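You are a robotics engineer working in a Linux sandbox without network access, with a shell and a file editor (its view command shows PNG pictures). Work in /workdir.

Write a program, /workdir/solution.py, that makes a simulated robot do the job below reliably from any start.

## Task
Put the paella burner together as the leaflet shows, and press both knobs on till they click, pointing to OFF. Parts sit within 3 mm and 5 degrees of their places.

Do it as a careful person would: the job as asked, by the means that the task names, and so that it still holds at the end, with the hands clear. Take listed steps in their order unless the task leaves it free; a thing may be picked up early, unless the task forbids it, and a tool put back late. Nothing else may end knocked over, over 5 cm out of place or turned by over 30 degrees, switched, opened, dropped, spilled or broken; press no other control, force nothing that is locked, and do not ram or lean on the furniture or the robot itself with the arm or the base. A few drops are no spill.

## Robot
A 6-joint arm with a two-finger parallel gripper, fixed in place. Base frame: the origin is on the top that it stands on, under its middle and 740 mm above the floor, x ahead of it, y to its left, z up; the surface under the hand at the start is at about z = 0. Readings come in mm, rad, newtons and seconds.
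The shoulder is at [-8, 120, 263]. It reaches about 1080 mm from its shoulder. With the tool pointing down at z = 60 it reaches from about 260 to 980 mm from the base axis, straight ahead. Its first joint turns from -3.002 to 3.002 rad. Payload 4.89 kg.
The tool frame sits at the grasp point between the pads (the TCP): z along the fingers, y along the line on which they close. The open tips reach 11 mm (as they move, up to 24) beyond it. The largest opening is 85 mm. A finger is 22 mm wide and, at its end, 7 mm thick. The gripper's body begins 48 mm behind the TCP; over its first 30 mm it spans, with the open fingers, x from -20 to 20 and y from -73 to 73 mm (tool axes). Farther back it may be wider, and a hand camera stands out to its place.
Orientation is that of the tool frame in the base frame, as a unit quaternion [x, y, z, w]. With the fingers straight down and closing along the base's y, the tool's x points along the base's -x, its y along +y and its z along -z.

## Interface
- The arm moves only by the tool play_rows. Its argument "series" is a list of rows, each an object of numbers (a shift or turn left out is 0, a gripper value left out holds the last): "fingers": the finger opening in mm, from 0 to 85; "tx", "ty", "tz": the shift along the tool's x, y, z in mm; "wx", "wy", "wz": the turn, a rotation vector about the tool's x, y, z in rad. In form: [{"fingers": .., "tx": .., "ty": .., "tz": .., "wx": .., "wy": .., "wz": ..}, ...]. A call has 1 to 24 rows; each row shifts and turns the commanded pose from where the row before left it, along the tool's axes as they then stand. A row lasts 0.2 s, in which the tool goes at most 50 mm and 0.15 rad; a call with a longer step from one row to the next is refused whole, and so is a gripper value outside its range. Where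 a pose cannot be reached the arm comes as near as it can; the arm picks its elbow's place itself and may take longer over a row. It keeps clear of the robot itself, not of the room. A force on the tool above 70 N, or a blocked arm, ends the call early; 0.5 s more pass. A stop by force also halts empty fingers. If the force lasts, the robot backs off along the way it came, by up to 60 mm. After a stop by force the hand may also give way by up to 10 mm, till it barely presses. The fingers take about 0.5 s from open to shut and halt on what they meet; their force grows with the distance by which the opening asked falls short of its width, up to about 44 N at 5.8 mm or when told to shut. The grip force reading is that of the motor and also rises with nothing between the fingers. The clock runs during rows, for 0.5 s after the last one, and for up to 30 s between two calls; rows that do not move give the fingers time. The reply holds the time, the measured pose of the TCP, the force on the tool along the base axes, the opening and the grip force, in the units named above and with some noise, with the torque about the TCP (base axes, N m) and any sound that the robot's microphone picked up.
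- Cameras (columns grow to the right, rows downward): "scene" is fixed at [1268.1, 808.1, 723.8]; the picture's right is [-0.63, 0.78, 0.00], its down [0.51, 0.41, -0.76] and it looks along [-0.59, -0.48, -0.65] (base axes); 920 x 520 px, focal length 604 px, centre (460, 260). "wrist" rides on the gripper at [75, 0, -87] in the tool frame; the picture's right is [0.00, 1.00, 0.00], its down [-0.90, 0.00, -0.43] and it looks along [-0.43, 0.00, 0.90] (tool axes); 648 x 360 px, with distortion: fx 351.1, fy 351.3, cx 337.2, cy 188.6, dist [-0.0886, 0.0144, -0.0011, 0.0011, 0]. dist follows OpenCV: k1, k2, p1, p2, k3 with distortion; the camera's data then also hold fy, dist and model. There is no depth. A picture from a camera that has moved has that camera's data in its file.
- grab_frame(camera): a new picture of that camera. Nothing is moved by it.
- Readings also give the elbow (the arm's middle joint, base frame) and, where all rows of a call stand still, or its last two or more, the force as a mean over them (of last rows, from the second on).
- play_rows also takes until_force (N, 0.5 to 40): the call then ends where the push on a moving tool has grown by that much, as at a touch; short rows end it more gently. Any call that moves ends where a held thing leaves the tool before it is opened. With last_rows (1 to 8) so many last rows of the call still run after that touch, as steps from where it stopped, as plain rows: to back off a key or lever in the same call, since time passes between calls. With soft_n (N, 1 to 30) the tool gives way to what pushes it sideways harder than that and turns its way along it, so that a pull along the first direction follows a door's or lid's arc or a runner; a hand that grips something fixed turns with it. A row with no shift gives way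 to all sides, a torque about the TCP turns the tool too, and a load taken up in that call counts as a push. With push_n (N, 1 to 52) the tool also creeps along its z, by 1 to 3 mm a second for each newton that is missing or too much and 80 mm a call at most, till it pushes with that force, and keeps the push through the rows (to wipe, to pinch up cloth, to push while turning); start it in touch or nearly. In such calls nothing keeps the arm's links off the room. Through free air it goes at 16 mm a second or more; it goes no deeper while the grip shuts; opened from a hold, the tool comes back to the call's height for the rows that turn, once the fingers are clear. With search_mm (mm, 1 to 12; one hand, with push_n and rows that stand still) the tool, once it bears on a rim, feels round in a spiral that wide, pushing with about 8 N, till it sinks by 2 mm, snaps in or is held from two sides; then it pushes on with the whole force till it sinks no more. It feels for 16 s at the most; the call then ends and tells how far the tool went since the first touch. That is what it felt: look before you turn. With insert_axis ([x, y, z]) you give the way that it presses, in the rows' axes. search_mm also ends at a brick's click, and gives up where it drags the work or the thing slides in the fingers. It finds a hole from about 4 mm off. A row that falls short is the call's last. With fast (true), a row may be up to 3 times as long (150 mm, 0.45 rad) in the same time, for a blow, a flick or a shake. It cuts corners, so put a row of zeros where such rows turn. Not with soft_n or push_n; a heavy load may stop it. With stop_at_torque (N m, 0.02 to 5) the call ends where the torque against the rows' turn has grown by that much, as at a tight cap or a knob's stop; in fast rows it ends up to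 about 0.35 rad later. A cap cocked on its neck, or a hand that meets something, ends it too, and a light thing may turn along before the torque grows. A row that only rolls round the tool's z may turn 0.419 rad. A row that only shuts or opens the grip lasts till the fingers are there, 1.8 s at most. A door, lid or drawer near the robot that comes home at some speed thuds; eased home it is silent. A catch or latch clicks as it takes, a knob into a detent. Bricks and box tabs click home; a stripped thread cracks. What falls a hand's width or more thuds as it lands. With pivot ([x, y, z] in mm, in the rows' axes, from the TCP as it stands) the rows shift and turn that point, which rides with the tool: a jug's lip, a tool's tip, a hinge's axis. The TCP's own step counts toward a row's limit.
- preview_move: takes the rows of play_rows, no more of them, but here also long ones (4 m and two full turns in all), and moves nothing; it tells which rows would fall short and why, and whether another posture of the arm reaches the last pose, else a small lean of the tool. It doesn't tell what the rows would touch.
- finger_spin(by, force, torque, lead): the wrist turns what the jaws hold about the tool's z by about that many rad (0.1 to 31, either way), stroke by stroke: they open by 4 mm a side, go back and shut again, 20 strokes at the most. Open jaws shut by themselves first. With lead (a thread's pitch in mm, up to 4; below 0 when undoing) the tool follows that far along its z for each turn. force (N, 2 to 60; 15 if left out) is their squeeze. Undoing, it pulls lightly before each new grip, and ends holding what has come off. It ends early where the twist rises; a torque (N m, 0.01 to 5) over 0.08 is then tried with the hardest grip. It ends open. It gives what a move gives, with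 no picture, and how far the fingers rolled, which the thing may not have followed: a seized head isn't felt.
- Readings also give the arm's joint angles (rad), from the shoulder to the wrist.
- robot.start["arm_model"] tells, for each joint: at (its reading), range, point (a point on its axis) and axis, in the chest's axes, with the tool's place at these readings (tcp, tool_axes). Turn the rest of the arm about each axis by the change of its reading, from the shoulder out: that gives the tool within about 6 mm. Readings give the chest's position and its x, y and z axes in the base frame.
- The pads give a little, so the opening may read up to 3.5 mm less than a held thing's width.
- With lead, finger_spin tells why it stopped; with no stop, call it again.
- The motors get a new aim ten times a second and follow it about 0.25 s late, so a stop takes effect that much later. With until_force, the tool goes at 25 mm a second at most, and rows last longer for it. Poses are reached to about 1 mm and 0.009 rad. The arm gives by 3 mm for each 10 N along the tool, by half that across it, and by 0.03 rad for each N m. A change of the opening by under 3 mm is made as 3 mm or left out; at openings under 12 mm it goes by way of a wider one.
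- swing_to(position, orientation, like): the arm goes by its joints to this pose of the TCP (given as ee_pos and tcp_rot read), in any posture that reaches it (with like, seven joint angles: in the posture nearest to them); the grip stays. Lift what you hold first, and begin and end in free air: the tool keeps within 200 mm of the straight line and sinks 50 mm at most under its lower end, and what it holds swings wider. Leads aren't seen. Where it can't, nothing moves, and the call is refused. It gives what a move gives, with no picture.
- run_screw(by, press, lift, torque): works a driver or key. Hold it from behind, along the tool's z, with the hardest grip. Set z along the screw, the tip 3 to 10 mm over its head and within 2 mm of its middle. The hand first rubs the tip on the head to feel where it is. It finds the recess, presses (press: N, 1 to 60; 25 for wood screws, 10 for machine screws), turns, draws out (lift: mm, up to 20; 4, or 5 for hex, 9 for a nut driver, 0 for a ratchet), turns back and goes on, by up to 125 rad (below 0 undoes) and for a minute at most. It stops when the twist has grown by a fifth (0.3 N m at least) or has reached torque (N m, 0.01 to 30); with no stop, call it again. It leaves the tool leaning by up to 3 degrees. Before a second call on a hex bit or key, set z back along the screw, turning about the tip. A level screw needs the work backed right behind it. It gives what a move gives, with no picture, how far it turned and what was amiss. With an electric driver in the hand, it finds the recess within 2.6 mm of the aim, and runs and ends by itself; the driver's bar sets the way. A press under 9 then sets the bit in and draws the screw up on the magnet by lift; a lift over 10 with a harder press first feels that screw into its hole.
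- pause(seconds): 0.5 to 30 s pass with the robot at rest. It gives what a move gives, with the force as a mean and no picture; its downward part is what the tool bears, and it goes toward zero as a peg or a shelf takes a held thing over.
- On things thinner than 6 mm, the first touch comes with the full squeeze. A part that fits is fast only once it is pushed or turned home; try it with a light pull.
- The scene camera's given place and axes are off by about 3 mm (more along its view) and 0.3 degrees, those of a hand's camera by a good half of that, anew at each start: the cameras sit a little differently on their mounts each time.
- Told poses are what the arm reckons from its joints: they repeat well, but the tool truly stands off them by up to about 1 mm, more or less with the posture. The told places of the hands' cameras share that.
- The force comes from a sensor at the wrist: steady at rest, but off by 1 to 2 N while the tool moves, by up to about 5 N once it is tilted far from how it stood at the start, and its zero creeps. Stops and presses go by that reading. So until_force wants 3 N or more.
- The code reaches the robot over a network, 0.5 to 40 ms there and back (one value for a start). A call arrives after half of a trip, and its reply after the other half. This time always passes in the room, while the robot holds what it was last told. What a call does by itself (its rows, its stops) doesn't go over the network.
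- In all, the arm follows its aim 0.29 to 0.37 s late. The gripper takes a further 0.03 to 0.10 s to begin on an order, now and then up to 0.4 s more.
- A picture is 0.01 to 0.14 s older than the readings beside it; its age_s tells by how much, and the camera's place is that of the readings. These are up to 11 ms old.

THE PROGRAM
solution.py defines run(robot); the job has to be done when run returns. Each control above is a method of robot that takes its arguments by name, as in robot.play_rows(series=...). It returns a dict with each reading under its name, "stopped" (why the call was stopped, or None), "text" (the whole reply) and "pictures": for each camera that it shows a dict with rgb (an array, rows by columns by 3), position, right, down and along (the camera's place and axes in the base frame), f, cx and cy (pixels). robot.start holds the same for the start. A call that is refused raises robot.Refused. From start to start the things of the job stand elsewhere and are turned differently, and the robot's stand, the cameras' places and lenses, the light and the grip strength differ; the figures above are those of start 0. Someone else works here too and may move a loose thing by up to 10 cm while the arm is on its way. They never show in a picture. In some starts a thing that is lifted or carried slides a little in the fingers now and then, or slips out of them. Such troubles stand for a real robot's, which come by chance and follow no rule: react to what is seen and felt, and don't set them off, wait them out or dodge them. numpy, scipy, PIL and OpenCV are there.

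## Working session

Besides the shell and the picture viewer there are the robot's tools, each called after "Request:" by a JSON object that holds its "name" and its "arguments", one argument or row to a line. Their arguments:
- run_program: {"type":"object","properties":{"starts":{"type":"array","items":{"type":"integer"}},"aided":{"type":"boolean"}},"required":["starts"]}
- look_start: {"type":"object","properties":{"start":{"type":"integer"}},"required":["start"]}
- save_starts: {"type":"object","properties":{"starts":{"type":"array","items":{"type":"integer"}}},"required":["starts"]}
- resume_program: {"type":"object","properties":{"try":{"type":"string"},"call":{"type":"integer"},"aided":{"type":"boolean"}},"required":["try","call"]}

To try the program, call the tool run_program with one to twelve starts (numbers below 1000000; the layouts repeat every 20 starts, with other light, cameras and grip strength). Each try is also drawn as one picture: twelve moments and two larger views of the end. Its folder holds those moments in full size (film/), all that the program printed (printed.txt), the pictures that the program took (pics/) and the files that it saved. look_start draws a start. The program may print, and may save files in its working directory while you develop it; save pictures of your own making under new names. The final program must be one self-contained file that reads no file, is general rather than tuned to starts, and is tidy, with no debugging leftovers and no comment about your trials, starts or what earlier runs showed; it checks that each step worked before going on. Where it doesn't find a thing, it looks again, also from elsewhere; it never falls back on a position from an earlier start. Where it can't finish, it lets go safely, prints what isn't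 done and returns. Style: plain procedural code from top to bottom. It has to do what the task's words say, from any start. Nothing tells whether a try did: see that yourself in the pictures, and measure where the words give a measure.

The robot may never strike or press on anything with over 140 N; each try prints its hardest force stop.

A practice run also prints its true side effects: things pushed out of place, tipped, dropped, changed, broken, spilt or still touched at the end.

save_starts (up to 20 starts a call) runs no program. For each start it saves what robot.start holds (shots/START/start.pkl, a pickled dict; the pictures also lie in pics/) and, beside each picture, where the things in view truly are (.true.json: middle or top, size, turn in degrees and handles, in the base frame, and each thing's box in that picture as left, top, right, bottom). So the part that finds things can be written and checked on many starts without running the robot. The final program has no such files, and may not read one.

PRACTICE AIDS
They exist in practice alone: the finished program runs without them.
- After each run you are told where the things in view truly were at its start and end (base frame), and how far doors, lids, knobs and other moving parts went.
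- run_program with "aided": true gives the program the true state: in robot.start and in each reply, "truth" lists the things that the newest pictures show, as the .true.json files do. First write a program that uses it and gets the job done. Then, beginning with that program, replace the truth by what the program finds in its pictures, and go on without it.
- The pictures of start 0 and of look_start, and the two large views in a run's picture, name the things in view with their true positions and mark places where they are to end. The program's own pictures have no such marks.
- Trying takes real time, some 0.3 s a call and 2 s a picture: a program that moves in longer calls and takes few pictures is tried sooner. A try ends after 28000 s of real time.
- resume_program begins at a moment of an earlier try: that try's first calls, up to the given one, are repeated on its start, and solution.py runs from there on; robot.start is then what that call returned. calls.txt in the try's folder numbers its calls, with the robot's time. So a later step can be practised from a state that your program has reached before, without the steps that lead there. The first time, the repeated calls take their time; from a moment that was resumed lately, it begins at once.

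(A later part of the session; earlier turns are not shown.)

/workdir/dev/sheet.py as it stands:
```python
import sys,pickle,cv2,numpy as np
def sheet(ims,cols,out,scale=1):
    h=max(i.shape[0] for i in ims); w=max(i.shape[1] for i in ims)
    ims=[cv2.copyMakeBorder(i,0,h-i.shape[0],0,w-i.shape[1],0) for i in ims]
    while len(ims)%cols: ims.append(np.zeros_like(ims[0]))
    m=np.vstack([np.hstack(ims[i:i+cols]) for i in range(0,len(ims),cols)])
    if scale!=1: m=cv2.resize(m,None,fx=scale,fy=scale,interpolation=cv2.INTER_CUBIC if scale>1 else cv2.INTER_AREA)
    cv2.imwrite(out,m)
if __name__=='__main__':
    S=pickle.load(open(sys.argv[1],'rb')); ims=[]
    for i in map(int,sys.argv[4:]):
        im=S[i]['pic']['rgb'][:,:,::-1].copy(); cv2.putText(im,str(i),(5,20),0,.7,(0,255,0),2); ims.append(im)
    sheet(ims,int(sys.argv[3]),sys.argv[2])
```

```bash
cd /workdir && cat src/p6*.py
```

```text
# ---------------------------------------------------------------- handling a part

# How a held part may have moved, as (penalty, guesses, leeway), in axes at the pads with y along the closing and z down.
SLIDES = [pose(Z * depth) for depth in (0, 5, 10, 15)]
SHIFTS = [pose(X * 5), pose(-X * 5)] + [pose(rotation=turn(Y * angle * DEG)) for angle in (10, -10, 22, -22)]
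SAGS = [pose(rotation=turn(axis * angle * DEG)) for axis, angle in ((X, 8), (X, -8), (X, 18), (X, -18), (Z, 6), (Z, -6))]
SMALL_PART_SLIPS = [(0, SLIDES[:1], (1.2, 1, 0.6, 0.002, 0.01, 0.004)), (0.06, SLIDES, (0.1, 1, 4, 0.002, 0.01, 0.004)),
                    (0.22, SLIDES + SHIFTS, (3, 1, 3, 0.004, 0.1, 0.006))]
RING_SLIPS = [(0, SLIDES[:1], (1, 0.5, 1, 0.1, 0.1, 0.1)), (0.08, SLIDES + SHIFTS + SAGS, (3, 1, 3, 0.1, 0.1, 0.1))]


def leave(job, opening):
    """Open the fingers and draw the hand back along them."""
    job["held"] = None
    set_fingers(job, opening)
    start = job["aim"]
    glide(job, start @ pose(-Z * 12), 5)
    glide(job, start @ pose(-Z * STAND_OFF))


def see_in_hand(job, part, views):
    """Measure how the held part sits in the fingers. Returns whether it was seen."""
    kind, tool, others = part["kind"], job["tool"], solids_of(job, [part])
    contact = fingertip(job["opening"]) - (20 if kind in RADIUS else 10)
    pads = tool @ pose(Z * contact, turn(Y * np.arctan2(-tool[2, 0], -tool[2, 2])))
    slips, reaches = (RING_SLIPS, (24, 16, 12, *REACHES)) if kind in RADIUS else (SMALL_PART_SLIPS, (12, *REACHES))
    dump("hand", job, part=part, views=views)  # debug
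    score, quality, T = -1, 0, part["T"]
    for penalty, guesses, leeway in slips:
        for guess in guesses:
            if score < 0.82 - penalty:
                found = refine(kind, pads @ guess @ inv(pads) @ part["T"], views, others, np.array(leeway), pads, reaches)
                if found[0] - penalty > score:
                    score, (quality, T) = found[0] - penalty, found
                    debug("    slipped" if penalty else "    in hand", quality, penalty, inv(pads) @ T @ inv(part["T"]) @ pads, job["opening"])
    if quality > 0.35:
        part["T"], part["in hand"] = T, inv(tool) @ T
    return quality > 0.35


def take(job, part, move):
    """Grip a part and lift it. Returns whether it is held."""
    grip, kind, opening = move["grip"], part["kind"], move["taking"]["opening"]
    set_fingers(job, opening)
    if not travel(job, part["T"] @ pose(grip["aside"]) @ grip["T"] @ pose(-Z * STAND_OFF)):
        return False
    quality, T = refine(kind, part["T"], [look(job)], solids_of(job, [part]), np.repeat([0.3, 0.003], 3))
    debug("  before grip", quality, inv(part["T"]) @ T)
    if quality < 0.2:
        return False
    goal, beside = T @ grip["T"], T @ pose(grip["aside"]) @ grip["T"]
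    if glide(job, beside @ pose(-Z * 10), 5, until_force=8) and follow(job, [[beside], [goal]], 2, until_force=8):
        rest(job)
        error = inv(job["tool"]) @ goal
        set_fingers(job, 0)
        debug("  gripped", error, job["opening"], job["reply"]["finger_force"])
        if -5.5 < job["opening"] - grip["width"] < 2.5:
            # The pads square the part up, except within their own plane.
            part["in hand"] = pose(error[:3, 3] * (1, 0, 1), turn(Y * rotvec(error)[1])) @ inv(grip["T"])
            job["held"] = part
    if job["held"] is None:
        job["failed grips"].append(grip)
        leave(job, opening)
        return False
    way_in = plan_way_in(job, part)
    if way_in: debug("  way in", from_edge(job, middle_of(part)), way_in[1][:3, 3] - job["aim"][:3, 3])
    if way_in is None:
        glide(job, raised(job["aim"], DEPTH[kind] + 8), 4)
    elif glide(job, way_in[0], 4):
        glide(job, way_in[1], 5, until_force=8)
    way = job["held"] and way_up(obstacles(job, part), job["aim"], 110, job["opening"], load_of(job))
    if way and follow(job, [way], 15):
        see_in_hand(job, part, [look(job)] + ([look_from_afar(job)] if kind in RADIUS else []))
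    return job["held"] is not None


def hold_at(job, part, target, height, pace, force=10):
    """Bring the held part to a height over a target. Returns whether it met nothing on the way."""
    return glide(job, raised(target, height) @ inv(part["in hand"]), pace, until_force=force) and job["held"] is part


def lay_down(job, part, target, opening):
    """Lower the held part onto the table and let it go. Returns whether it got there."""
    if not travel(job, raised(target, 45) @ inv(part["in hand"])):
        return False
    see_in_hand(job, part, [look(job)] + ([look_from_afar(job)] if part["kind"] in RADIUS else []))
    if hold_at(job, part, target, 8, 5):
        hold_at(job, part, target, -5, 1.2, 7)
    debug("  laid", inv(target) @ part["T"])
    if job["held"] is None or peg_offsets(part, target)[:, 2].min() > 12:
        return False
    leave(job, opening)
    return True


def set_aside(job, part):
    """Get rid of the held part: on a free spot or, if there is none, by lowering it where it is."""
    room, grip = obstacles(job, part), {"T": inv(part["in hand"]), "width": job["opening"] + 2}
    for poses in stopovers(job, part, room):
        ways = [(way["cost"] + cost + gap(T, part["T"])[1], way["opening"], T)
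                for T, cost in poses for way in [access(room, part["kind"], T, grip)] if way]
        for _, opening, T in sorted(ways, key=lambda way: way[0])[:2]:
            if job["held"] is None or lay_down(job, part, T, opening):
                return
    if job["held"] is part:
        glide(job, raised(job["aim"], -job["aim"][2, 3]), 3, until_force=7)
        leave(job, job["opening"] + 16)


def line_up(job, part, seat, frame_measured):
    """Bring the held part just over its seat, by pictures of both. Returns what went wrong, if anything.

    The part may hide the frame, which therefore need not show if it has just been measured.
    """
    kind = part["kind"]
    for height in (DEPTH[kind] + 12, DEPTH[kind] + 5):
        views = [look(job)]
        if job["held"] is part and not track_frame(job, views) and not frame_measured:
            return "frame"
        if job["held"] is None or not see_in_hand(job, part, views + ([calibrated_afar(job)] if kind in RADIUS else [])):
            return "part"
        if not hold_at(job, part, seat_pose(job, kind, seat), height, 4):
            return "way"
    return None


def insert(job, part, seat, short):
    """Lower the held part into its seat, feeling for the hole if it stops early. Returns whether it went in."""
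    kind, target = part["kind"], seat_pose(job, part["kind"], seat)
    entered, job["click"] = {"knob": 6, "support": 19}.get(kind, 8), False
    hold_at(job, part, target, short - 0.5, 1.5)
    rest(job)
    debug("  lowered", inv(target) @ part["T"], peg_offsets(part, target)[:, 2], job["reply"]["mean force"])
    if job["held"] is part and peg_offsets(part, target)[:, 2].mean() > (entered if kind in RADIUS else short + 4):
        play(job, [{"tz": 0.0}], push_n=9, search_mm=4, insert_axis=(-job["tool"][2, :3]).tolist())
        rest(job)
        debug("  felt", inv(target) @ part["T"], job["reply"]["mean force"])
        job["aim"] = job["tool"]
    if job["held"] is None or (peg_offsets(part, target)[:, 2].mean() > entered and not job["click"]):
        return False
    if kind == "knob" and press_till_click(job):
        job["clicked"].add(seat)
    return kind != "knob" or seat in job["clicked"] or peg_offsets(part, target)[0, 2] < 3


def press_till_click(job):
    """Push straight down, harder and harder, until a click has been heard, and ease off again. Returns whether it was."""
    force, zero, start = 0, rest(job)[2], job["aim"]
    for depth in np.arange(2, 20, 1.3):
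        if job["click"] or force > 38:
            break
        glide(job, raised(start, -depth), 1.5)
        force = rest(job)[2] - zero
        debug("    press", depth, force, job["tool"][:3, 3] - start[:3, 3])
    glide(job, raised(job["aim"], 0.3 * max(force, 0)), 2)
    return job["click"]


def put_in(job, part, seat, grip):
    """Carry the held part to a seat, set it in and let it go. Returns whether that worked."""
    kind, trouble = part["kind"], None
    for _ in range(4):
        target = seat_pose(job, kind, seat)
        leaving = seating(obstacles(job, part), kind, target, grip)
        if not (leaving and travel(job, raised(target, DEPTH[kind] + 35) @ inv(part["in hand"]))):
            return False
        trouble = line_up(job, part, seat, frame_measured=trouble == "frame")
        if not trouble and insert(job, part, seat, leaving["short"]):
            leave(job, leaving["opening"])
            return True
        glide(job, raised(job["aim"], DEPTH[kind] + 15), 4)
        if trouble == "part" or (trouble == "frame" and not measure_frame(job)) or job["held"] is None:
            return False
    return False


def push(job, start, end, force):
    """Push with the shut fingers from one tool pose towards another. Returns the shift that they made."""
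    shift = np.eye(4)
    set_fingers(job, 0)
    if travel(job, start @ pose(-Z * STAND_OFF)):
        if glide(job, start, 5, until_force=8):
            glide(job, end, 5, until_force=force)
            shift = job["aim"] @ inv(start)
            glide(job, blend(job["aim"], start, 5 / max(gap(job["aim"], start)[0], 5)), 5)
        glide(job, job["aim"] @ pose(-Z * STAND_OFF), 10)
    debug("  pushed", shift, end @ inv(start))
    return shift


def press_home(job, part, seat):
    """Push down with the shut fingertips on a part that is in its seat but not yet home."""
    kind, room = part["kind"], obstacles(job, part)
    offsets = peg_offsets(part, seat_pose(job, kind, seat))[:, 2]
    top = apply(part["T"], (*PEGS[kind][offsets.argmax(), :2], {"knob": 24, "support": 34}.get(kind, 39)))
    poses = [pose(top, turn(Z * yaw) @ turn(Y * (np.pi + lean * DEG))) @ pose(-Z * fingertip(0))
             for lean in (0, 20) for yaw in every(30)]
    T = max(poses, key=lambda P: min(clearance(room, raised(P, up), 0) for up in (-offsets.max(), 30))
            - 20 * P[2, 2] - gap(P, job["tool"])[1])
    set_fingers(job, 0)
    if travel(job, raised(T, 25)):
        job["click"] = False
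        glide(job, raised(T, -offsets.max() - 10), 1.5, until_force=15)
        debug("  pressed", job["tool"][:3, 3] - T[:3, 3])
        if kind == "knob" and (press_till_click(job) or part["presses"]):
            job["clicked"].add(seat)
        glide(job, raised(T, 25), 8)
    part["presses"] += 1


# ---------------------------------------------------------------- the job

def is_home(job, part, seat):
    target = seat_pose(job, part["kind"], seat)
    return (peg_offsets(part, target)[:, 2].max() < 2 and gap(target, part["T"])[1] < 4.5 * DEG
            and (part["kind"] != "knob" or seat in job["clicked"]))


def make_move(job, part, move):
    """Take a part to its seat or to a stop on the table. Returns whether it got there."""
    debug("  move", move and [move["seat"], move["cost"], move["grip"]["cost"], move["grip"]["width"], move["taking"]["opening"], move["leaving"]["opening"], move["leaving"]["short"], part["T"] @ move["grip"]["T"], move["target"]])
    done = False
    if take(job, part, move):
        part["presses"] = 0
        if move["seat"] is None:
            done = lay_down(job, part, move["target"], move["leaving"]["opening"])
        else:
            done = put_in(job, part, move["seat"], move["grip"])
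    if job["held"] is part:
        set_aside(job, part)
    return done


def move_part(job, part):
    """Bring a part nearer to a seat. If it is hemmed in, it or the burner is pushed aside. Returns whether it got on."""
    move = plan_move(job, part)
    if move is None: dump("none", job, part=part)  # debug
    way = None if move else plan_part_push(job, part)
    if not move: debug("  push", way)
    if way:
        part["T"] = push(job, *way, 12) @ part["T"]
        return False
    move = move or plan_move(job, part, brush=3)
    if move:
        return make_move(job, part, move)
    way = plan_burner_push(job, part)
    debug("  push burner", way)
    if way:
        move_frame(job, push(job, *way, 30) @ job["frame"]["T"])
        measure_frame(job)
    return False


def advance(job, part):
    """Look at a part and do the next thing that it needs. Returns False if it is not to be seen."""
    views = inspect(job, part) or inspect(job, part) or (find_fallen(job, part) and inspect(job, part))
    if not views:
        return False
    if part["T"][2, 3] > 45 and not track_frame(job, views):
        measure_frame(job)
    seat = seat_of(job, part)
    debug("  state", seat, [inv(seat_pose(job, part["kind"], s)) @ part["T"] for s in free_seats(job, part["kind"]) if gap(seat_pose(job, part["kind"], s), part["T"])[0] < 40])
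    if seat is not None and is_home(job, part, seat):
        part["seat"] = seat
    elif seat is not None and part["presses"] < 2:
        press_home(job, part, seat)
    else:
        job["last"] = part
        if not move_part(job, part):
            print(f"The {part['kind']} needs another attempt.")
            part["setbacks"] += 1
    return True


def fill_seats(job, kind):
    """Fill the seats of one kind. Returns whether all are filled."""
    for _ in range(6 + 6 * len(SEATS[kind])):
        if not free_seats(job, kind):
            break
        loose = [part for part in things_of(job, kind) if "seat" not in part]
        # The part just handled comes first, then those that are not upright, as they suit fewer seats.
        part = min(loose, key=lambda p: (p["setbacks"] - 1.5 * (p is job["last"]), p["T"][2, 2]), default=None)
        debug("==", kind, job["time"], part and part["T"])
        if part is None or part["setbacks"] > 1 or not advance(job, part):
            measure_frame(job)
            survey(job)
    return not free_seats(job, kind)


def check_burner(job):
    """Look the whole burner over; a part that does not show in its place counts as loose again."""
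    views = measure_frame(job)
    for part in [thing for thing in job["things"] if "seat" in thing]:
        quality, part["T"] = refine(part["kind"], part["T"], views, solids_of(job, [part]), np.repeat([0.5, 0.01], 3))
        debug("check", part["kind"], quality, inv(seat_pose(job, part["kind"], part["seat"])) @ part["T"])
        if quality < 0.4 or seat_of(job, part) is None or not is_home(job, part, part["seat"]):
            del part["seat"]


def fit_parts(job):
    """Fit what is still loose, in the leaflet's order, going on only while each step works. Returns whether all did."""
    return all(fill_seats(job, kind) for kind in SEATS)


def assemble(job):
    if not any(locate_frame(job) and calibrate(job) for _ in range(4)):
        print("The burner's frame was not found.")
        return
    survey(job)
    if fit_parts(job):
        check_burner(job)
        fit_parts(job)


def run(robot):
    job = {"robot": robot, "held": None, "last": None, "mount": np.eye(4), "scene mount": np.eye(4),
           "failed grips": [], "clicked": set(), "click": False, "sweeps": 0}
    note(job, robot.start)
    job["aim"] = job["tool"]
    first_look(job)
    try:
        assemble(job)
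    except robot.Refused as refusal:
        print("A move was refused:", refusal)
        job["aim"] = job["tool"]
    if job["held"] is not None:
        set_aside(job, job["held"])
    go_to_view(job, middle_of(job["frame"]), 480, 0)
    missing = [f"{len(free_seats(job, kind))} {kind}(s)" for kind in SEATS if free_seats(job, kind)]
    print("Not fitted: " + ", ".join(missing) if missing else "The burner is assembled.")
    debug("END", job["time"], missing, time.process_time())
```

```bash
cd /workdir && cat src/p4*.py
```

```text
# ---------------------------------------------------------------- what things look like

def frame_template():
    spokes = [turn(Z * k * 120 * DEG).T for k in range(3)]
    return (marks("dark", 0.45, np.vstack([grid(range(15, 140, 15), [0], [48]) @ s for s in spokes]))
            + marks("dark", 0.15, np.vstack([grid([150], [0], (24, 72)) @ s for s in spokes]))
            + marks("dark", -0.15, np.vstack([grid(range(40, 140, 20), (-28, 28), [48]) @ s for s in spokes[1:]]))
            + marks("white", 0.25, grid((184, 212, 240), (-47, -15, 15, 47), [66])))


def leaflet_template():
    sides = [(x, 0.537 * z, z) for x in (-202, 202) for z in (30, 60, 120, 180, 240)]
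    face = np.vstack([grid(range(-200, 201, 40), [3], [6]), sides])
    return (marks("white", 0.5, face) + marks("wood", 0.3, grid(range(-200, 201, 40), [-10], [0]))
            + marks("wood", 0.2, grid((-222, 222), (-6, 2), [0])))


def holder_template():
    edges = np.vstack([grid([-50], range(-60, 61, 10), [30]), grid(range(-40, 41, 10), (-68, 68), [30]),
                       grid((42, 50), range(-60, 61, 20), [54])])
    return (marks("dark", 0.25, grid((-33, -27), (-48, -42, -3, 3, 42, 48), [30]))
            + marks("dark", -0.1, grid((-43, -30, -17), (-60, -22, 22, 60), [30]))
            + marks("wood", 0.1, grid((0, 25), (-60, -22, 22, 60), [30])) + marks("edge", 0.3, edges)
            + marks("dim", 0.15, border(48, 66, 12, 12)) + marks("dim", -0.1, border(66, 84, 0, 12)))


def rice_box_template():
    return (marks("white", 0.3, grid((-35, 0, 35), (-15, 15), (72, 150))) + marks("wood", 0.15, grid((-40, 0, 40), [-50], [0]))
            + marks("red", 0.25, grid(range(-40, 41, 20), [-32], [12])) + marks("wood", 0.1, grid((-75, 75), [-30], [0]))
            + marks("wood", -0.2, grid((-35, 0, 35), (-15, 15), [12])))


def table_template(material, distances):
    """The material shows at some distances inside the table's outline, and not at the same distances outside."""
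    return [mark for d in distances for side in (-1, 1)
            for mark in marks(material, -side / len(distances) / 2, border(650 + side * d, 350 + side * d, 0, 40))]


def ring_template(name, T):
    radius = RADIUS[name]
    beside = np.vstack([circle(radius - 17, 12), circle(radius + 17, 12)])
    return marks("red", 0.6, apply(T, circle(radius, 24) + 30 * Z)) + marks("red", -0.4, apply(T, beside + 30 * Z))


def dark_template(kind, T, core, white=()):
    """A black part in pose T: dark at its core, and not dark a little way outside its plan."""
    core, body = apply(T, core), apply(T, SKIN[kind])
    outside = (core[:, None] + np.vstack([circle(r, 8) for r in (10, 15, 20)])).reshape(-1, 3)
    away = cKDTree(body[:, :2]).query(outside[:, :2])[0]
    outside = outside[(away > 5) & (away < 11)]
    outside = outside[np.unique(np.round(outside[:, :2] / 11), axis=0, return_index=True)[1]]
    spot = 0.2 if len(white) else 0
    return (marks("dark", 0.55 - spot / 2, core) + marks("dark", spot / 2 - 0.45, outside)
            + (marks("white", spot, apply(T, white)) if spot else []))


def support_template(T):
    core = np.vstack([grid([0], [0], (-18, -9)), grid((-3, 3), (-3, 3), (4, 16, 29)), grid(range(14, 50, 10), [0], (22, 30)),
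                      grid(range(53, 84, 7), [0], [30])])
    return dark_template("support", T, core)


def knob_template(T):
    core = np.vstack([circle(11, 8)[1:] + 5 * Z, grid((-9, -3), [0], [20])])
    return dark_template("knob", T, core, [(4, -1, 24), (4, 1, 24), (8, 0, 24)] if T[2, 2] > 0.9 else ())


# The ways in which a part may rest, each with its template. The first three need nothing but the table.
ON_SIDE = [pose((0, 0, 8), turn(Y * 2.9 * DEG) @ turn(X * side * 90 * DEG)) for side in (1, -1)]
RESTS = {"support": ON_SIDE + [pose((0, 0, 22.8), turn(Y * 32 * DEG)), pose((0, 0, 30)), pose((0, 0, -18)),
                               pose((0, 0, 34), turn(X * np.pi)), pose((0, 0, 8), turn(-Y * 90 * DEG))],
         "knob": [np.eye(4)] + [pose((0, 0, 16.3), turn(Y * side * 92.9 * DEG)) for side in (1, -1)]
         + [pose((0, 0, 16.9), turn(X * side * 118.6 * DEG)) for side in (1, -1)] + [pose((0, 0, 24), turn(X * np.pi))],
         "small ring": [np.eye(4)], "large ring": [np.eye(4)]}
TEMPLATES = {"support": [support_template(T) for T in RESTS["support"]], "knob": [knob_template(T) for T in RESTS["knob"]],
             "frame": [frame_template()], "leaflet": [leaflet_template()], "holder": [holder_template()],
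             "small ring": [ring_template("small ring", np.eye(4))], "large ring": [ring_template("large ring", np.eye(4))],
             "table": [table_template("sure wood", (18, 50))], "table's edge": [table_template("wood", (4, 12, 24))],
             "rice box": [rice_box_template()]}


# ---------------------------------------------------------------- finding things

def middle_of(thing):
    return apply(thing["T"], SKIN[thing["kind"]].mean(0))


def things_of(job, kind):
    return [thing for thing in job["things"] if thing["kind"] == kind]


def is_burner(thing):
    """Whether a thing is the frame or sits on it."""
    return thing["kind"] == "frame" or "seat" in thing


def seat_pose(job, kind, seat):
    return job["frame"]["T"] @ SEATS[kind][seat]


def free_seats(job, kind):
    return [seat for seat in range(len(SEATS[kind])) if all(t.get("seat") != seat for t in things_of(job, kind))]


def peg_offsets(part, target):
    """How far each of a part's pegs is from its place, in the target's axes."""
    return apply(inv(target) @ part["T"], PEGS[part["kind"]]) - PEGS[part["kind"]]


def seat_of(job, part):
    """The seat that a part has entered with all its pegs, or None."""
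    kind = part["kind"]
    for seat in range(len(SEATS[kind])):
        target = seat_pose(job, kind, seat)
        offsets, angles = peg_offsets(part, target), rotvec(inv(target) @ part["T"])
        entered = DEPTH[kind] - offsets[:, 2].max()
        if (2.5 < entered < DEPTH[kind] + 5 and norm(offsets[:, :2], axis=1).max() < min(1.8 + 0.3 * entered, 5)
                and abs(angles[2]) < 4 * DEG and norm(angles[:2]) < 7 * DEG):
            return seat
    return None


def seen_values(views, maps, points, solids):
    """The sum of the maps' values at some points over all views that show them, and the number of those views."""
    total, count = np.zeros(len(points)), np.zeros(len(points))
    for view, image in zip(views, maps):
        seen = in_sight(view, points, solids)
        total, count = total + seen * sample(image, project(view, points)[None])[0], count + seen
    return total, count


def flame_hole_turn(name, T, views, others):
    """The small turn that lays a ring's flame holes on those in the views, and how clearly they show."""
    holes, angles = FLAME_HOLES[name], every(0.25)
    scene, darkness, total, count = placed(SOLIDS[name], T) + others, [], 0, 0
    for view in views:
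        red = cv2.GaussianBlur(view["rgb"][..., 0].astype(np.float32), (0, 0), 0.6)
        darkness.append(1 - red / np.maximum(cv2.morphologyEx(red, cv2.MORPH_CLOSE, np.ones((11, 11))), 1))
    for side in (-1, 1):
        row = circle(RADIUS[name] + side * 4.3, len(angles)) + 38.6 * Z
        values, seen = seen_values(views, darkness, apply(T, row), scene)
        values -= seen * values.sum() / max(seen.sum(), 1)
        total, count = total - side * (values * np.exp(1j * holes * angles)).sum(), count + seen.sum()
    return np.angle(total) / holes, abs(total) / max(count, 200)


def spigot_turn(name, T, views, others):
    """Of the turns that keep the flame holes in place, the one that shows brass at the spigot, and its lead over the next."""
    turns = every(360 / FLAME_HOLES[name])[:FLAME_HOLES[name]]
    spigot = np.vstack([circle(8, 12) + (*SPIGOT[name], z) for z in (3, 7, 11, 15)])
    tube, brass = placed(SOLIDS[name][:-3], T) + others, []
    for view in views:
        level = np.log(cv2.GaussianBlur(view["rgb"].astype(np.float32), (0, 0), 0.7) + 8)
        yellow = level[..., 1] - level[..., 2]
        brass.append(ramp(yellow - np.median(yellow[colour_maps(view)["wood"] > 0]), 0.3, 0.8).astype(np.float32))
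    values, seen = seen_values(views, brass, np.vstack([apply(T @ flat_pose(0, 0, 0, a), spigot) for a in turns]), tube)
    scores = values.reshape(len(turns), -1).sum(1) / (seen.reshape(len(turns), -1).sum(1) + 8)
    return turns[scores.argmax()], np.diff(np.sort(scores)[-2:])[0]


def colour_share(kind, T, views, others):
    """How much of a part's visible surface has the part's colour."""
    maps = [colour_maps(view)["red" if kind in RADIUS else "dark"] for view in views]
    points = apply(T, SKIN[kind][::max(len(SKIN[kind]) // 400, 1)])
    values, seen = seen_values(views, maps, points, placed(SOLIDS[kind], T) + others)
    return 0.5 + 0.5 * values.sum() / (seen.sum() + 5)


def refine(kind, T, views, others, sigma=LOOSE, axes=None, reaches=REACHES):
    """The quality of a part's fit and its fitted pose. A ring's turn comes from its flame holes."""
    if kind in RADIUS and axes is None:
        sigma = np.r_[sigma[:5], 1e-4]
    fitted, share, _ = fit(kind, T, views, others, sigma, axes, reaches)
    if kind in RADIUS:
        fine, clearness = flame_hole_turn(kind, fitted, views, others)
        fitted = fitted @ flat_pose(0, 0, 0, fine if clearness > 0.008 else 0)
    return share * colour_share(kind, fitted, views, others), fitted


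def possible(job, part, T):
    """Whether a part can be at T: neither sunk into the table nor where another one is known to be."""
    points, middle = apply(inv(job["table"]) @ T, SKIN[part["kind"]]), middle_of(dict(part, T=T))
    sunk = (points[:, 2] < -12) & (np.abs(points[:, :2]) < (625, 320)).all(1)
    return not sunk.any() and all(norm(middle_of(t) - middle) > 10 for t in things_of(job, part["kind"]) if t is not part)


def best_fits(job, part, guesses, views, reaches=REACHES):
    """The (quality, pose) that some guesses at a part's pose lead to, the best first."""
    others = solids_of(job, [part])
    fits = [refine(part["kind"], T, views, others, reaches=reaches) for T in guesses]
    return sorted(((quality * possible(job, part, T), T) for quality, T in fits), key=lambda f: -f[0])


def candidates(job, part, views, area, count, guesses):
    """Fitted (quality, pose) of the parts of this kind in an area, the best first, none inside another."""
    kind, cell = part["kind"], np.clip(min(view["T"][2, 3] for view in views) / 170, 1.5, 3)
    yaws = every({"support": 5, "knob": 15}.get(kind, 360))
    found = search(views, TEMPLATES[kind], area, cell, yaws, solids_of(job, [part]), count + 1, 25)
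    # A shadow can turn the coarse match of a support's long arm a little.
    likely = [T @ flat_pose(0, 0, 0, yaw * DEG) @ RESTS[kind][n] for score, n, T in found[:7 * count] if score > 0.45
              for yaw in ((0, -5, 5) if kind == "support" and score > 0.7 else (0,))]
    best = []
    for quality, T in best_fits(job, part, guesses + likely, views):
        body = cKDTree(apply(T, SKIN[kind])[:, :2])
        if all((body.query(apply(B, SKIN[kind][::9])[:, :2])[0] < 2).mean() < 0.3 for _, B in best):
            best.append((quality, T))
    return best


def tumbled(job, part, views, area):
    """Quality and pose of the best fit of a part that lies at any slant and height, as after a fall onto something."""
    kind, others = part["kind"], solids_of(job, [part])
    if kind == "support":
        template = support_template
        turns = [turn(Y * pitch * DEG) @ turn(X * roll) for pitch in range(-60, 61, 20) for roll in every(45)]
    elif kind == "knob":
        template = knob_template
        turns = [turn(Y * tilt * DEG) @ turn(Z * spin) for tilt in range(0, 181, 30) for spin in every(45)]
    else:
        template = partial(ring_template, kind)
        turns = [turn(Y * tilt * DEG) for tilt in range(0, 41, 8)]
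    rests = [pose(Z * (height - (SKIN[kind] @ R[2]).min()), R) for R in turns for height in range(0, 97, 16)]
    masks = others if kind in RADIUS else [s for s in others if s["paint"] not in ("red", "white")]
    found = search(views, [template(T) for T in rests], area, 3, every(10 if kind == "support" else 20), masks)
    best = best_fits(job, part, [T @ rests[n] for _, n, T in found[:40]], views, (12, *REACHES))[0][1]
    centre, turns = SKIN[kind].mean(0), [turn(Z * yaw) @ lying[:3, :3] for lying in RESTS[kind] for yaw in every(30)]
    return best_fits(job, part, [best] + [pose(apply(best, centre) - R @ centre, R) for R in turns], views, (12, *REACHES))[0]


def table_area(job, margin=0):
    return apply(job["table"], border(650 + margin, 350 + margin, 0, 10))


def move_frame(job, T):
    """The parts that sit on the frame go along with it."""
    change = T @ inv(job["frame"]["T"])
    for thing in filter(is_burner, job["things"]):
        thing["T"] = change @ thing["T"]


def track_frame(job, views, slack=1.5):
    """Correct the frame's pose from some views. Returns whether they show it about where it was."""
    frame, sigma = job["frame"], np.array([slack, slack, 0.03, 2e-4, 2e-4, slack / 200])
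    T, share, _ = fit("frame", frame["T"], views, solids_of(job, [frame]), sigma)
    debug("    frame", share, inv(frame["T"]) @ T)
    if share > 0.5:
        move_frame(job, T)
    return share > 0.5


def find_frame(job, views, area):
    others = solids_of(job, [t for t in job["things"] if t["kind"] not in BULKY and t is not job["held"]])
    found = raised(search(views, TEMPLATES["frame"], area, 4, every(2), others)[0][2], job["frame"]["T"][2, 3])
    guesses = [job["frame"]["T"]] + [found @ flat_pose(0, 0, 0, yaw) for yaw in every(120)]
    T, share, _ = max((fit("frame", guess, views, others, ON_TABLE) for guess in guesses), key=lambda f: f[1])
    debug("  find frame", share, T)
    if share > 0.42:
        move_frame(job, T)
    return share > 0.42


def locate_frame(job):
    """Find the frame near where it was or, failing that, anywhere on the table."""
    frame = job["frame"]
    views = look_at(job, apply(frame["T"], (60, 0, 50)), 480, 8 * DEG)
    if views and find_frame(job, views, around(frame["T"][:3, 3], 150)):
        return True
    return find_frame(job, sweep(job), table_area(job))


def measure_frame(job):
    """Locate the frame and measure it from close by. Returns the views, or none if they don't show it."""
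    views = []
    if locate_frame(job):
        for x, distance, slant in ((170, 250, 25), (30, 340, 25)):
            views += look_at(job, apply(job["frame"]["T"], (x, 0, 60)), distance, slant * DEG, views)
    return views if views and track_frame(job, views, 6) else []


def find_leaflet(table, views, cell):
    """Score and pose of the leaflet, which stands about parallel to the wall."""
    yaws = heading(table[:3, 0]) + np.arange(-24, 25, cell / 3) * DEG
    score, _, T = search(views, TEMPLATES["leaflet"], apply(table, border(450, 260, 0, 10)), cell, yaws, SOLIDS["stand"])[0]
    return score, T


def find_bulky_things(job, views, cell):
    """List anew the robot's stand, the wall, the leaflet and the rice box."""
    poses = {"stand": np.eye(4), "wall": job["table"], "leaflet": find_leaflet(job["table"], views, cell)[1]}
    job["things"] = [t for t in job["things"] if t["kind"] not in BULKY] + [{"kind": kind, "T": T} for kind, T in poses.items()]
    by_the_wall = apply(job["table"], grid((-610, 610), (120, 310), [0]))
    score, _, T = search(views, TEMPLATES["rice box"], by_the_wall, 6, every(10), solids_of(job))[0]
    debug("  table", job["table"], "leaflet", poses["leaflet"], "rice", score, T)
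    if score > 0.45:
        job["things"].append({"kind": "rice box", "T": T})


def first_look(job):
    """Table, frame and bulky things, roughly, from the fixed camera. The robot is on the table, the leaflet by the wall."""
    views = [look_from_afar(job)]
    tables = [T for _, _, T in search(views, TEMPLATES["table"], around(np.zeros(2), 800), 12, every(2, 180), count=8)]
    table = max(tables, key=lambda T: (np.abs(inv(T)[:2, 3]) < (620, 290)).all())
    job["table"] = max((table @ flat_pose(0, 0, 0, yaw) for yaw in every(180)), key=lambda T: find_leaflet(T, views, 6)[0])
    frame = search(views, TEMPLATES["frame"], table_area(job), 5, every(3), SOLIDS["stand"])[0][2]
    job["frame"] = {"kind": "frame", "T": frame}
    job["things"] = [job["frame"]]
    find_bulky_things(job, views, 6)


def sweep(job):
    """Pictures from high above: along the table and, with the camera turned, back again. Each sweep has other stops."""
    toward = np.sign(apply(inv(job["table"]), job["tool"][:3, 3])[0]) or 1
    shift, slant = (((0, 0), 8), ((-70, -90), 20), ((50, 70), 0))[job["sweeps"] % 3]
    job["sweeps"] += 1
    views = []
    for x, y, across in [(x, -90, 0) for x in range(480, -481, -240)] + [(x, -170, 90) for x in (-330, 0, 330)]:
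        bearing = heading(job["table"][:3, 0]) + across * DEG
        target = apply(job["table"], (toward * x + shift[0], y + shift[1], 0))
        views += look_at(job, target, 520, slant * DEG, bearings=(bearing, bearing + np.pi))
    return views or [look_from_afar(job)]


def calibrate(job):
    """Find how the hand's camera truly sits, from views all round the frame. Returns whether they agree."""
    frame, views = job["frame"], []
    shots = ((170, 200, 15), (20, 260, 40), (170, 210, 38), (20, 260, 15), (100, 300, 5), (100, 230, 30))
    for k, (x, distance, slant) in enumerate(shots):
        bearing = heading(frame["T"][:3, 3]) + (k - 2.5) * 60 * DEG
        views += look_at(job, apply(frame["T"], (x, 0, 50)), distance, slant * DEG, bearings=[bearing])
    T, share, mount = fit("frame", raised(frame["T"], TABLE_TOP - frame["T"][2, 3]), views, solids_of(job, [frame]),
                          np.array([8, 8, 0.001, 0.003, 0.003, 0.1]), reaches=(12, *REACHES, 1.5), free_camera=True)
    debug("calibrate", len(views), share, T, mount)
    if share < 0.7 or len(views) < 4:
        return False
    move_frame(job, T)
    job["mount"] = job["mount"] @ mount
    return True


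def calibrated_afar(job):
    """A picture from the fixed camera, whose pose is corrected by the frame in it."""
    view, frame = look_from_afar(job), job["frame"]
    _, share, mount = fit("frame", frame["T"], [view], solids_of(job, [frame]), np.full(6, 1e-4), free_camera=True)
    debug("    scene", share, mount)
    if share > 0.7:
        job["scene mount"], view["T"] = job["scene mount"] @ mount, view["T"] @ mount
    return view


def survey(job):
    """Look the table over and list anew all that lies about on it."""
    views, table = sweep(job), job["table"]
    job["things"] = [t for t in job["things"] if t["kind"] in BULKY or is_burner(t)]
    yaws = heading(table[:3, 0]) + np.linspace(-3, 3, 13) * DEG
    job["table"] = search(views, TEMPLATES["table's edge"], around(table[:3, 3], 70), 4, yaws, SOLIDS["stand"])[0][2]
    find_bulky_things(job, views + [calibrated_afar(job)], 3)
    for kind in ("large ring", "small ring", "knob", "support"):
        seats = [seat_pose(job, kind, seat) for seat in free_seats(job, kind)]
        found = candidates(job, {"kind": kind}, views, table_area(job, 25), len(seats), seats) if seats else []
        for quality, T in found[:len(seats) + 1]: debug("  found", kind, quality, T)
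        job["things"] += [{"kind": kind, "T": T, "setbacks": 0, "presses": 0}
                          for quality, T in found[:len(seats)] if quality > 0.3]
    score, _, T = search(views, TEMPLATES["holder"], table_area(job), 3, every(4), solids_of(job))[0]
    debug("  holder", score, T)
    if score > 0.2:
        job["things"].append({"kind": "holder", "T": fit("holder", T, views, solids_of(job), ON_TABLE)[0]})


def settled(job, part, views, quality, T):
    """A small part that lies nearly as it would on the bare table is fitted as lying so, if the views allow."""
    kind, others = part["kind"], solids_of(job, [part])
    for lying in RESTS[kind] if kind not in RADIUS else []:
        tilt = T[:3, :3] @ lying[:3, :3].T
        if tilt[2, 2] > np.cos(10 * DEG) and abs(T[2, 3] - lying[2, 3]) < 6:
            flat = flat_pose(*T[:2, 3], TABLE_TOP, heading(tilt[:, 0])) @ lying
            found = refine(kind, flat, views, others, ON_TABLE, pose(flat[:3, 3]))
            debug("    settled", quality, found[0], inv(T) @ found[1])
            if found[0] > quality - 0.04:
                return found
    return quality, T


def locate(job, part, views, reach):
    """Update a part's pose from close views; a fit in another place has to be clearly better. Returns whether it is there."""
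    seats = [seat_pose(job, part["kind"], seat) for seat in free_seats(job, part["kind"])]
    quality, T = best_fits(job, part, [part["T"]] + [S for S in seats if gap(S, part["T"])[0] < max(reach, 200)], views)[0]
    if quality < 0.7:
        found = candidates(job, part, views, around(middle_of(part), reach), 1, [T])
        quality, T = max(found, key=lambda f: f[0] - 0.1 * (quality > 0.5 and gap(f[1], T)[0] > 40))
    quality, T = settled(job, part, views, quality, T)
    debug("  locate", part["kind"], len(views), quality, T)
    if quality > 0.45:
        part["T"] = T
    return quality > 0.45


def inspect(job, part):
    """Look at a part closely from two or more sides. Returns the views if its pose is now well known, else none."""
    kind = part["kind"]
    distance, others = {"large ring": 330, "small ring": 230}.get(kind, 200), solids_of(job, [part])
    for height, reach in ((distance + 40, 160), (480, 320)):
        views = look_at(job, middle_of(part), height, 12 * DEG, past=others)
        if views and locate(job, part, views, reach):
            break
    else:
        return []
    for _ in range(4):
        views += look_at(job, middle_of(part), distance, 38 * DEG, views, past=others)
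        if len(views) < 2 or not locate(job, part, views, 90):
            return []
        if kind not in RADIUS or seat_of(job, part) is not None:
            return views
        clearness = flame_hole_turn(kind, part["T"], views, others)[1]
        coarse, lead = spigot_turn(kind, part["T"], views, others)
        part["T"] = part["T"] @ flat_pose(0, 0, 0, coarse)
        debug("  ring turn", clearness, lead, part["T"])
        if clearness > 0.008 and lead > 0.15:
            return views
    return []


def find_fallen(job, part):
    """Search from three sides for a part that is not in any of its usual poses. Returns whether it was found."""
    target, views = np.r_[middle_of(part)[:2], 40], []
    for slant in (10, 32, 32):
        views += look_at(job, target, 400 if part["kind"] in RADIUS else 300, slant * DEG, views)
    if len(views) < 2:
        return False
    track_frame(job, views)
    quality, T = tumbled(job, part, views, around(target, 150))
    debug("  fallen", quality, T)
    if quality > 0.45:
        part["T"] = T
    return quality > 0.45
```

```bash
cd /workdir && cat src/p5*.py; cat dev/dbg.py dev/load.py
```

```text
# ---------------------------------------------------------------- grips

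def grips_at(tip, closing, pointing, width, cost, inserts=True, aside=(0, 0, 0)):
    """The two grips whose fingertips end at a point of a part, coming in a little aside; T is the tool in the part's axes."""
    return [{"T": pose(tip - fingertip(width) * pointing, np.c_[np.cross(y, pointing), y, pointing]),
             "width": width, "cost": cost, "inserts": inserts, "aside": aside} for y in (closing, -closing)]


def ring_grips(name):
    """A round tube turns between the pads, so they take in a leg as well; only the light ring can do without."""
    grips = []
    for leg, cost in zip(PEGS[name], (0, 2, 2)):
        for lean in np.array([0, 14, -14, 28, -28]) * DEG:
            for height, extra in ((10, 0), (14, 3)):
                grips += grips_at(leg + height * Z, unit(leg), -turn(unit(leg) * lean) @ Z, 18, cost + extra + 4 * abs(lean))
    for out in circle(1, 12) if name == "small ring" else []:
        for along, across in ((0, 0), (25, 0), (-25, 0), (0, 20), (0, -20), (0, 40), (0, -40)):
            lean = turn(out * along * DEG) @ turn(np.cross(Z, out) * across * DEG)
            tip = RADIUS[name] * out + 30 * Z - 13 * lean @ Z
            grips += grips_at(tip, lean @ out, -lean @ Z, 20, 4 + abs(along + across) / 20, False)
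    return grips


def knob_grips():
    grips = []
    for lean in np.arange(-165, 181, 15) * DEG:
        for closing, width, cost in ((Y, 12.4, 0), (X, 31, 2)):
            pointing = -turn(closing * lean) @ Z
            if abs(lean) < 50 * DEG:
                grips += grips_at(Z * (9 + 11 * abs(np.sin(lean))), closing, pointing, width, cost + 3 * abs(lean))
            else:
                grips += grips_at(Z * 18 + 5 * pointing, closing, pointing, width, cost + 3, False)
                grips += grips_at(Z * 5 + 6 * pointing, closing, pointing, 32, 6, False)
    return grips


def support_grips():
    grips = []
    for lean in np.arange(-60, 61, 15) * DEG:
        pointing = -turn(Y * lean) @ Z
        for x, z, cost in [(2, 21, 0), (2, 33, 2)] + [(11, 24, 2)] * int(lean > 20 * DEG):
            grips += grips_at(np.array([x, 0, z]) + 12 * pointing, Y, pointing, 16, cost + abs(lean))
    for lean in np.array([-150, -120, -90, 90, 120, 150, 180]) * DEG:
        pointing = -turn(Y * lean) @ Z
        grips += grips_at(np.array([0, 0, 17]) + 8 * pointing, Y, pointing, 16, 3, False)
    for up in (Y, -Y):
        for lean in np.arange(-40, 61, 10) * DEG:
            # Along the arm, on the head: the fingers pass just under the arm and end just over the table.
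            pointing, across = -np.cos(lean) * up - np.sin(lean) * Z, np.cos(lean) * Z - np.sin(lean) * up
            offset = 18.2 * np.cos(lean) - 4 * abs(np.sin(lean)) - 12.5
            depth = (5.2 - offset * np.sin(lean) - 11 * abs(np.sin(lean))) / np.cos(lean)
            tip = offset * across + depth * pointing
            grips += grips_at(tip, X, pointing, 16, 2 + 2 * abs(lean - 40 * DEG), lean > 25 * DEG, -3 * Z)
        for lean in np.array([0, 20, -20, 40, -40]) * DEG:
            pointing, rise = -np.cos(lean) * up + np.sin(lean) * X, 11 * abs(np.sin(lean))
            for x, depth, cost in ((30, 3.5, 2), (42, 2.9, 5), (54, 2.3, 8)):
                grips += grips_at(np.array([x, 0, 26.1]) + (rise - depth) * up, Z, pointing, 15.8, cost + 4 * abs(lean), False)
            grips += grips_at(np.array([8 * np.sin(lean), 0, 5]) + (rise - 4.5) * up, Z, pointing, 58, 9 + 2 * abs(lean), False)
    return grips


def passes_part(kind, grip):
    """Whether the open hand stays off the part itself."""
    local, hand = apply(inv(grip["T"]), SKIN[kind]), hand_solids(round(grip["width"]) + 8)
    return all((local @ s["planes"][:, :3].T + s["planes"][:, 3]).max(1).min() > 0.8 for s in hand)


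GRIPS = {"small ring": ring_grips("small ring"), "large ring": ring_grips("large ring"),
         "support": support_grips(), "knob": knob_grips()}
GRIPS = {kind: [g for g in grips if passes_part(kind, g)] for kind, grips in GRIPS.items()}
STAND_OFF = 55.0


# ---------------------------------------------------------------- planning a move

def access(room, kind, T, grip):
    """Cost and opening for a grip on a part at T, or None. The hand comes and goes along its fingers, and rises shut."""
    tool = T @ grip["T"]
    if tool[2, 2] > -0.4 or any(clearance(room, raised(tool, up), grip["width"]) < 1.2 for up in (0, DEPTH[kind] + 8)):
        return None
    best = None
    for spare, cost in ((16, 0), (8, 0.7)):
        opening = grip["width"] + spare
        near, *further = (clearance(room, tool @ pose(-Z * back), opening) for back in (0, 14, 32, STAND_OFF))
        cost += 3 / max(near, 1) + 8 / max(further[-1], 1) + 2 * (1 + tool[2, 2]) + 3 * max(0.7 - joints_for(tool)[2], 0)
        if min(near, *further) >= 1.2 and further[-1] > 5 and (best is None or cost < best["cost"]):
            best = {"cost": cost, "opening": opening, "short": 0}
    return best


def seating(room, kind, target, grip):
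    """As access, for setting a part into a seat; where the fingers need the room, it is let go a little short."""
    if grip["inserts"] and clearance(room, raised(target, DEPTH[kind] + 35) @ grip["T"], grip["width"]) > 6:
        for short in {"knob": [0], "support": [0, 7, 9, 11, 13]}.get(kind, [0, 3, 4.5, 5.5]):
            way = access(room, kind, raised(target, short), grip)
            if way:
                return dict(way, cost=way["cost"] + short / 5, short=short)
    return None


def from_edge(job, points):
    return ((650, 350) - np.abs(apply(inv(job["table"]), points)[..., :2])).min(-1)


def room_around(job, room, spots):
    """How far some spots on the table are from the things on it and from its edge."""
    things = cKDTree(room["points"][room["points"][:, 2] < 130, :2])
    return np.minimum(things.query(spots[:, :2])[0], from_edge(job, spots) - 30)


def stopovers(job, part, room):
    """For each of some free spots on the table, the best first: the poses in which a part can lie there, with their costs."""
    kind, here = part["kind"], middle_of(part)
    centre, rests = SKIN[kind].mean(0), RESTS[kind][:3 if kind == "support" else None]
    spots = np.vstack([apply(job["table"], grid(range(-600, 601, 30), range(-300, 301, 30), [12])), (*here[:2], 12)])
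    free = room_around(job, room, spots) - norm(SKIN[kind] - centre, axis=1).max()
    costs = norm(spots - here, axis=1) / 250 + np.abs(norm(spots, axis=1) - 560) / 150 + 40 / np.clip(free, 1, 70)
    for _ in range(6):
        k = costs.argmin()
        if free[k] > 12 and np.isfinite(costs[k]):
            poses = [flat_pose(0, 0, TABLE_TOP, yaw) @ lying for lying in rests for yaw in every(30)]
            yield [(pose((spots[k] - apply(T, centre)) * (1, 1, 0)) @ T, costs[k] + 3 * (0.5 < T[2, 2] < 0.9)) for T in poses]
        costs[norm(spots - spots[k], axis=1) < 80] = np.inf


def first_feasible(part, room, moves):
    """The cheapest of some moves for which there is a way from the part to its target."""
    kind, barred = part["kind"], []
    for move in sorted(moves, key=lambda m: m["cost"]):
        grip = move["grip"]
        if len(barred) < 8 and sum(grip is g for g in barred) < 2:
            start, goal = raised(part["T"], DEPTH[kind] + 8) @ grip["T"], raised(move["target"], DEPTH[kind] + 35) @ grip["T"]
            if plan_way(room, start, goal, grip["width"], apply(inv(grip["T"]), SKIN[kind][::3])):
                return move
            barred.append(grip)
    return None


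def cost_table(ways):
    return np.array([[way["cost"] if way else np.inf for way in row] for row in ways])


def plan_move(job, part, brush=0.0):
    """The next move of a part: to a seat or, where no one grip will do for that, to a pose on the table that leads on.

    On their way to the part, the fingers may brush its neighbours by so much.
    """
    kind, room, tight, grips = part["kind"], obstacles(job, part), obstacles(job, part, -brush), GRIPS[part["kind"]]
    prices = np.array([grip["cost"] + 2 * sum(grip is g for g in job["failed grips"]) for grip in grips])
    picks = {k: {"grip": grip, "taking": way, "cost": prices[k] + way["cost"]}
             for k, grip in enumerate(grips) for way in [access(tight, kind, part["T"], grip)] if way}
    seats = {seat: seat_pose(job, kind, seat) for seat in free_seats(job, kind)}
    moves = [dict(pick, seat=seat, target=T, leaving=way, cost=pick["cost"] + way["cost"]) for seat, T in seats.items()
             for pick in picks.values() for way in [seating(room, kind, T, pick["grip"])] if way]
    move = first_feasible(part, room, moves)
    if move or not picks:
        return move
    to_seat = cost_table([[seating(room, kind, T, grip) for grip in grips] for T in seats.values()]).min(0)
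    stops, ways = [], []
    for poses in stopovers(job, part, room):
        stops += poses
        ways += [[access(room, kind, T, grip) for grip in grips] for T, _ in poses]
        table, remaining = cost_table(ways), to_seat
        for _ in range(3):
            # What is left to do from each stop, and with each grip, allowing for one more change of grip each time.
            onward = np.array([cost + 8 for _, cost in stops]) + (table + prices + remaining).min(1)
            remaining = np.minimum(to_seat, (table + onward[:, None]).min(0))
        moves = [dict(pick, seat=None, target=T, leaving=ways[n][k], cost=pick["cost"] + table[n, k] + onward[n])
                 for n, (T, _) in enumerate(stops) for k, pick in picks.items() if np.isfinite(table[n, k] + onward[n])]
        move = first_feasible(part, room, moves)
        if move:
            return move
    return None


def plan_way_in(job, part):
    """Two tool poses that bring a part just gripped at the table's edge further in, as low as there is room for, or None."""
    middle, load, opening = middle_of(part), load_of(job), job["opening"]
    if from_edge(job, middle) > 70:
        return None
    room, overhang, options = obstacles(job, part), max(-apply(job["aim"], load)[:, 2].min(), 0), []
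    for lift in (8, 20, 38, 62):
        low = raised(job["aim"], overhang + lift)
        first = clearance(room, low, opening, load)
        for direction in circle(1, 16) if first > 1 else []:
            for distance in range(10, 131, 10):
                end = pose(distance * direction) @ low
                if clearance(room, end, opening, load) < min(first + distance / 8, 6) - 0.5:
                    break
                gain = min(from_edge(job, middle + distance * direction), 90) - from_edge(job, middle)
                options.append((gain - distance / 10 - lift / 2, low, end))
    for worth, low, end in sorted(options, key=lambda o: -o[0]):
        if worth > 0 and all(clearance(room, raised(end, up), opening, load) > 5 for up in range(20, 121, 20)):
            return low, end
    return None


def free_shifts(room, body):
    """The shifts along the table that some points can make without meeting anything, the shortest first."""
    shifts = []
    for direction in circle(1, 16):
        gaps = [min(room[key].query(body + d * direction)[0].min() for key in ("fine", "bulky")) for d in range(0, 101, 10)]
        shifts += [10 * k * direction for k in (4, 7, 10) if min(gaps[:k + 1]) > min(gaps[0] - 1.5, 4)]
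    return np.reshape(sorted(shifts, key=norm), (-1, 3))


def plan_push(job, room, body, shifts, radius=None):
    """Tool poses from and to which the shut fingers push a body by the first of some shifts that they can make, or None.

    The body is given by points. A ring, given by its radius, is pushed from inside.
    """
    whole, centre = obstacles(job), body.mean(0)
    leans = [np.eye(3)] + [turn(axis * lean * DEG) for lean in (25, 45) for axis in circle(1, 8)]
    for shift in shifts:
        direction, offsets = unit(shift), body - centre
        lane = np.abs(offsets @ np.cross(Z, direction)) < 18
        behind = 30 - radius if radius else 17 - (offsets[lane] @ direction).min(initial=0)
        for R in [lean @ turn(Z * yaw) @ turn(Y * np.pi) for lean in leans for yaw in every(45)]:
            height = max(centre[2] - 15, body[:, 2].min() + 3 + 11 * norm(R[:2, 2]))
            start = pose((*(centre - behind * direction)[:2], height), R) @ pose(-Z * fingertip(0))
            end = pose(shift) @ start
            if (all(clearance(whole, start @ pose(-Z * back), 0) > 1.5 + back / 12 for back in (0, 14, 32, STAND_OFF))
                    and all(clearance(room, P, 0) > 2 for P in straight(start, end, 10))
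                    and all(clearance(room, P, 0) > 2 for P in straight(end, end @ pose(-Z * STAND_OFF)))
                    and plan_way(whole, job["aim"], start @ pose(-Z * STAND_OFF), 0)):
                return start, end
    return None


def plan_part_push(job, part):
    """A push that takes a part to a roomier place, or None."""
    kind, room, body = part["kind"], obstacles(job, part), apply(part["T"], SKIN[part["kind"]][::3])
    shifts = free_shifts(room, body)
    spots = middle_of(part) + shifts
    free = room_around(job, room, spots)
    grippable = np.array([any(access(room, kind, pose(shift) @ part["T"], grip) for grip in GRIPS[kind]) for shift in shifts])
    costs = np.abs(norm(spots[:, :2], axis=1) - 560) / 5 - np.minimum(free, RADIUS.get(kind, 30) + 80) - 100 * grippable
    return plan_push(job, room, body, [shifts[k] for k in costs.argsort() if free[k] > 15][:14], RADIUS.get(kind))


def plan_burner_push(job, part):
    """The shortest push that takes the burner so far off a part that the hand can get at it, or None."""
    room = obstacles(dict(job, things=[t for t in job["things"] if not is_burner(t)]))
    body = np.vstack([apply(t["T"], SKIN[t["kind"]][::3]) for t in job["things"] if is_burner(t)])
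    for shift in free_shifts(room, body):
        frame = dict(job["frame"], T=pose(shift) @ job["frame"]["T"])
        things = [dict(t, T=pose(shift) @ t["T"]) if is_burner(t) else t for t in job["things"]]
        if from_edge(job, apply(frame["T"], circle(150, 3))).min() > 30:
            way = plan_move(dict(job, things=things, frame=frame), part) and plan_push(job, room, body, [shift])
            if way:
                return way
    return None


def debug(*a):
    def show(x):
        if getattr(x, "shape", 0) == (4, 4):
            return "(%.1f %.1f %.1f|%.1f %.1f %.1f)" % (*x[:3, 3], *Rotation.from_matrix(x[:3, :3]).as_euler("ZYX", degrees=True)[::-1])
        if isinstance(x, (float, np.floating)):
            return "%.3g" % x if abs(x) < 100 else "%.0f" % x
            return "[" + " ".join(map(show, x)) + "]"
        return str(x)
    line = " ".join(map(show, a))
    with open("log.txt", "a") as f:
        f.write(line + "\n")


import pickle, time
_shots = [0]
_make_view = make_view


def make_view(picture, hidden_by=()):
    view = _make_view(picture, hidden_by)
    view["shot"] = _shots[0]
    _shots[0] += 1
    return view


def dump(name, job, part=None, views=()):
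    keep = {k: v for k, v in job.items() if k not in ("robot", "reply", "failed grips")}
    with open("dump.pkl", "ab") as f:
        pickle.dump((name, keep, {"part": part, "views": [{k: v for k, v in view.items() if k not in ("rgb", "maps")} for view in views]}), f)
import glob, pickle, json, time
def dump(*a,**k): pass
def debug(*a): print(*[desc(x) if getattr(x,"shape",0)==(4,4) else (round(float(x),3) if isinstance(x,float) else x) for x in a])
for f in sorted(glob.glob('/workdir/src/p[0-9]*.py')): exec(compile(open(f).read(),f,'exec'))
from sheet import sheet
np.set_printoptions(precision=2,suppress=True,linewidth=170)
def truth(i): return json.load(open(f'/workdir/shots/{i%20}/pics/000_scene.true.json'))['things']
def desc(T): return f"({T[0,3]:.1f},{T[1,3]:.1f},{T[2,3]:.1f}) ypr {Rotation.from_matrix(T[:3,:3]).as_euler('ZYX',degrees=True).round(1)}"
def overlay(view,things,k=1,gam=.8):
    im=cv2.resize((255*(view['rgb'][:,:,::-1]/255.)**gam).astype(np.uint8),None,fx=k,fy=k,interpolation=cv2.INTER_CUBIC)
    for kind,T in things:
        for s in placed(SOLIDS[kind],T):
            if apply(inv(view['T']),s['corners'])[:,2].min()<20 or (s['paint']=='red' and False): continue
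            px=(project(view,s['corners'])+.5)*k-.5
            if s['paint']=='red':
                for u in px[[0,8]]: cv2.circle(im,tuple(u.round().astype(int)),1,(0,255,0),-1)
            else: cv2.polylines(im,[cv2.convexHull((px*8).round().astype(np.int32))],True,(0,255,0),1,cv2.LINE_AA,3)
    return im

def undump(run):
    run=glob.glob(f'/workdir/runs/{run}')[0]
    pics=sorted(glob.glob(run+'/pics/*.png'),key=lambda f:int(f.split('/')[-1].split('_')[0])); pics=[p for p in pics if not p.split('/')[-1].startswith('000_')]
    def fill(x):
        if isinstance(x,dict):
            if 'shot' in x and 'rgb' not in x: x['rgb']=cv2.imread(pics[x['shot']])[:,:,::-1].copy(); x['maps']={}
            elif 'kind' not in x: [fill(v) for v in x.values()]
        elif isinstance(x,list): [fill(v) for v in x]
    out=[]
    with open(run+'/dump.pkl','rb') as f:
        while True:
            try: out.append(pickle.load(f))
            except EOFError: break
    for o in out: fill(o[2])
    return out

def views_at(run,t0,t1,mount,opening=85):
    run=glob.glob(f'/workdir/runs/{run}')[0]
    times=[float(l.split()[1]) for l in open(run+'/calls.txt') if 'grab_frame' in l]
    pics=[p for p in sorted(glob.glob(run+'/pics/*.png'),key=lambda f:int(f.split('/')[-1].split('_')[0])) if not p.split('/')[-1].startswith('000_')]
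    out=[]
    for t,p in zip(times,pics):
        if 'wrist' in p and t0<=t<=t1:
            j=dict(json.load(open(p[:-4]+'.json')),rgb=cv2.imread(p)[:,:,::-1].copy())
            tool=make_view(j)['T']@inv(CAMERA); v=make_view(j,placed(finger_solids(opening,1.2),tool)); v['T']=v['T']@mount; out.append(v)
    return out
```

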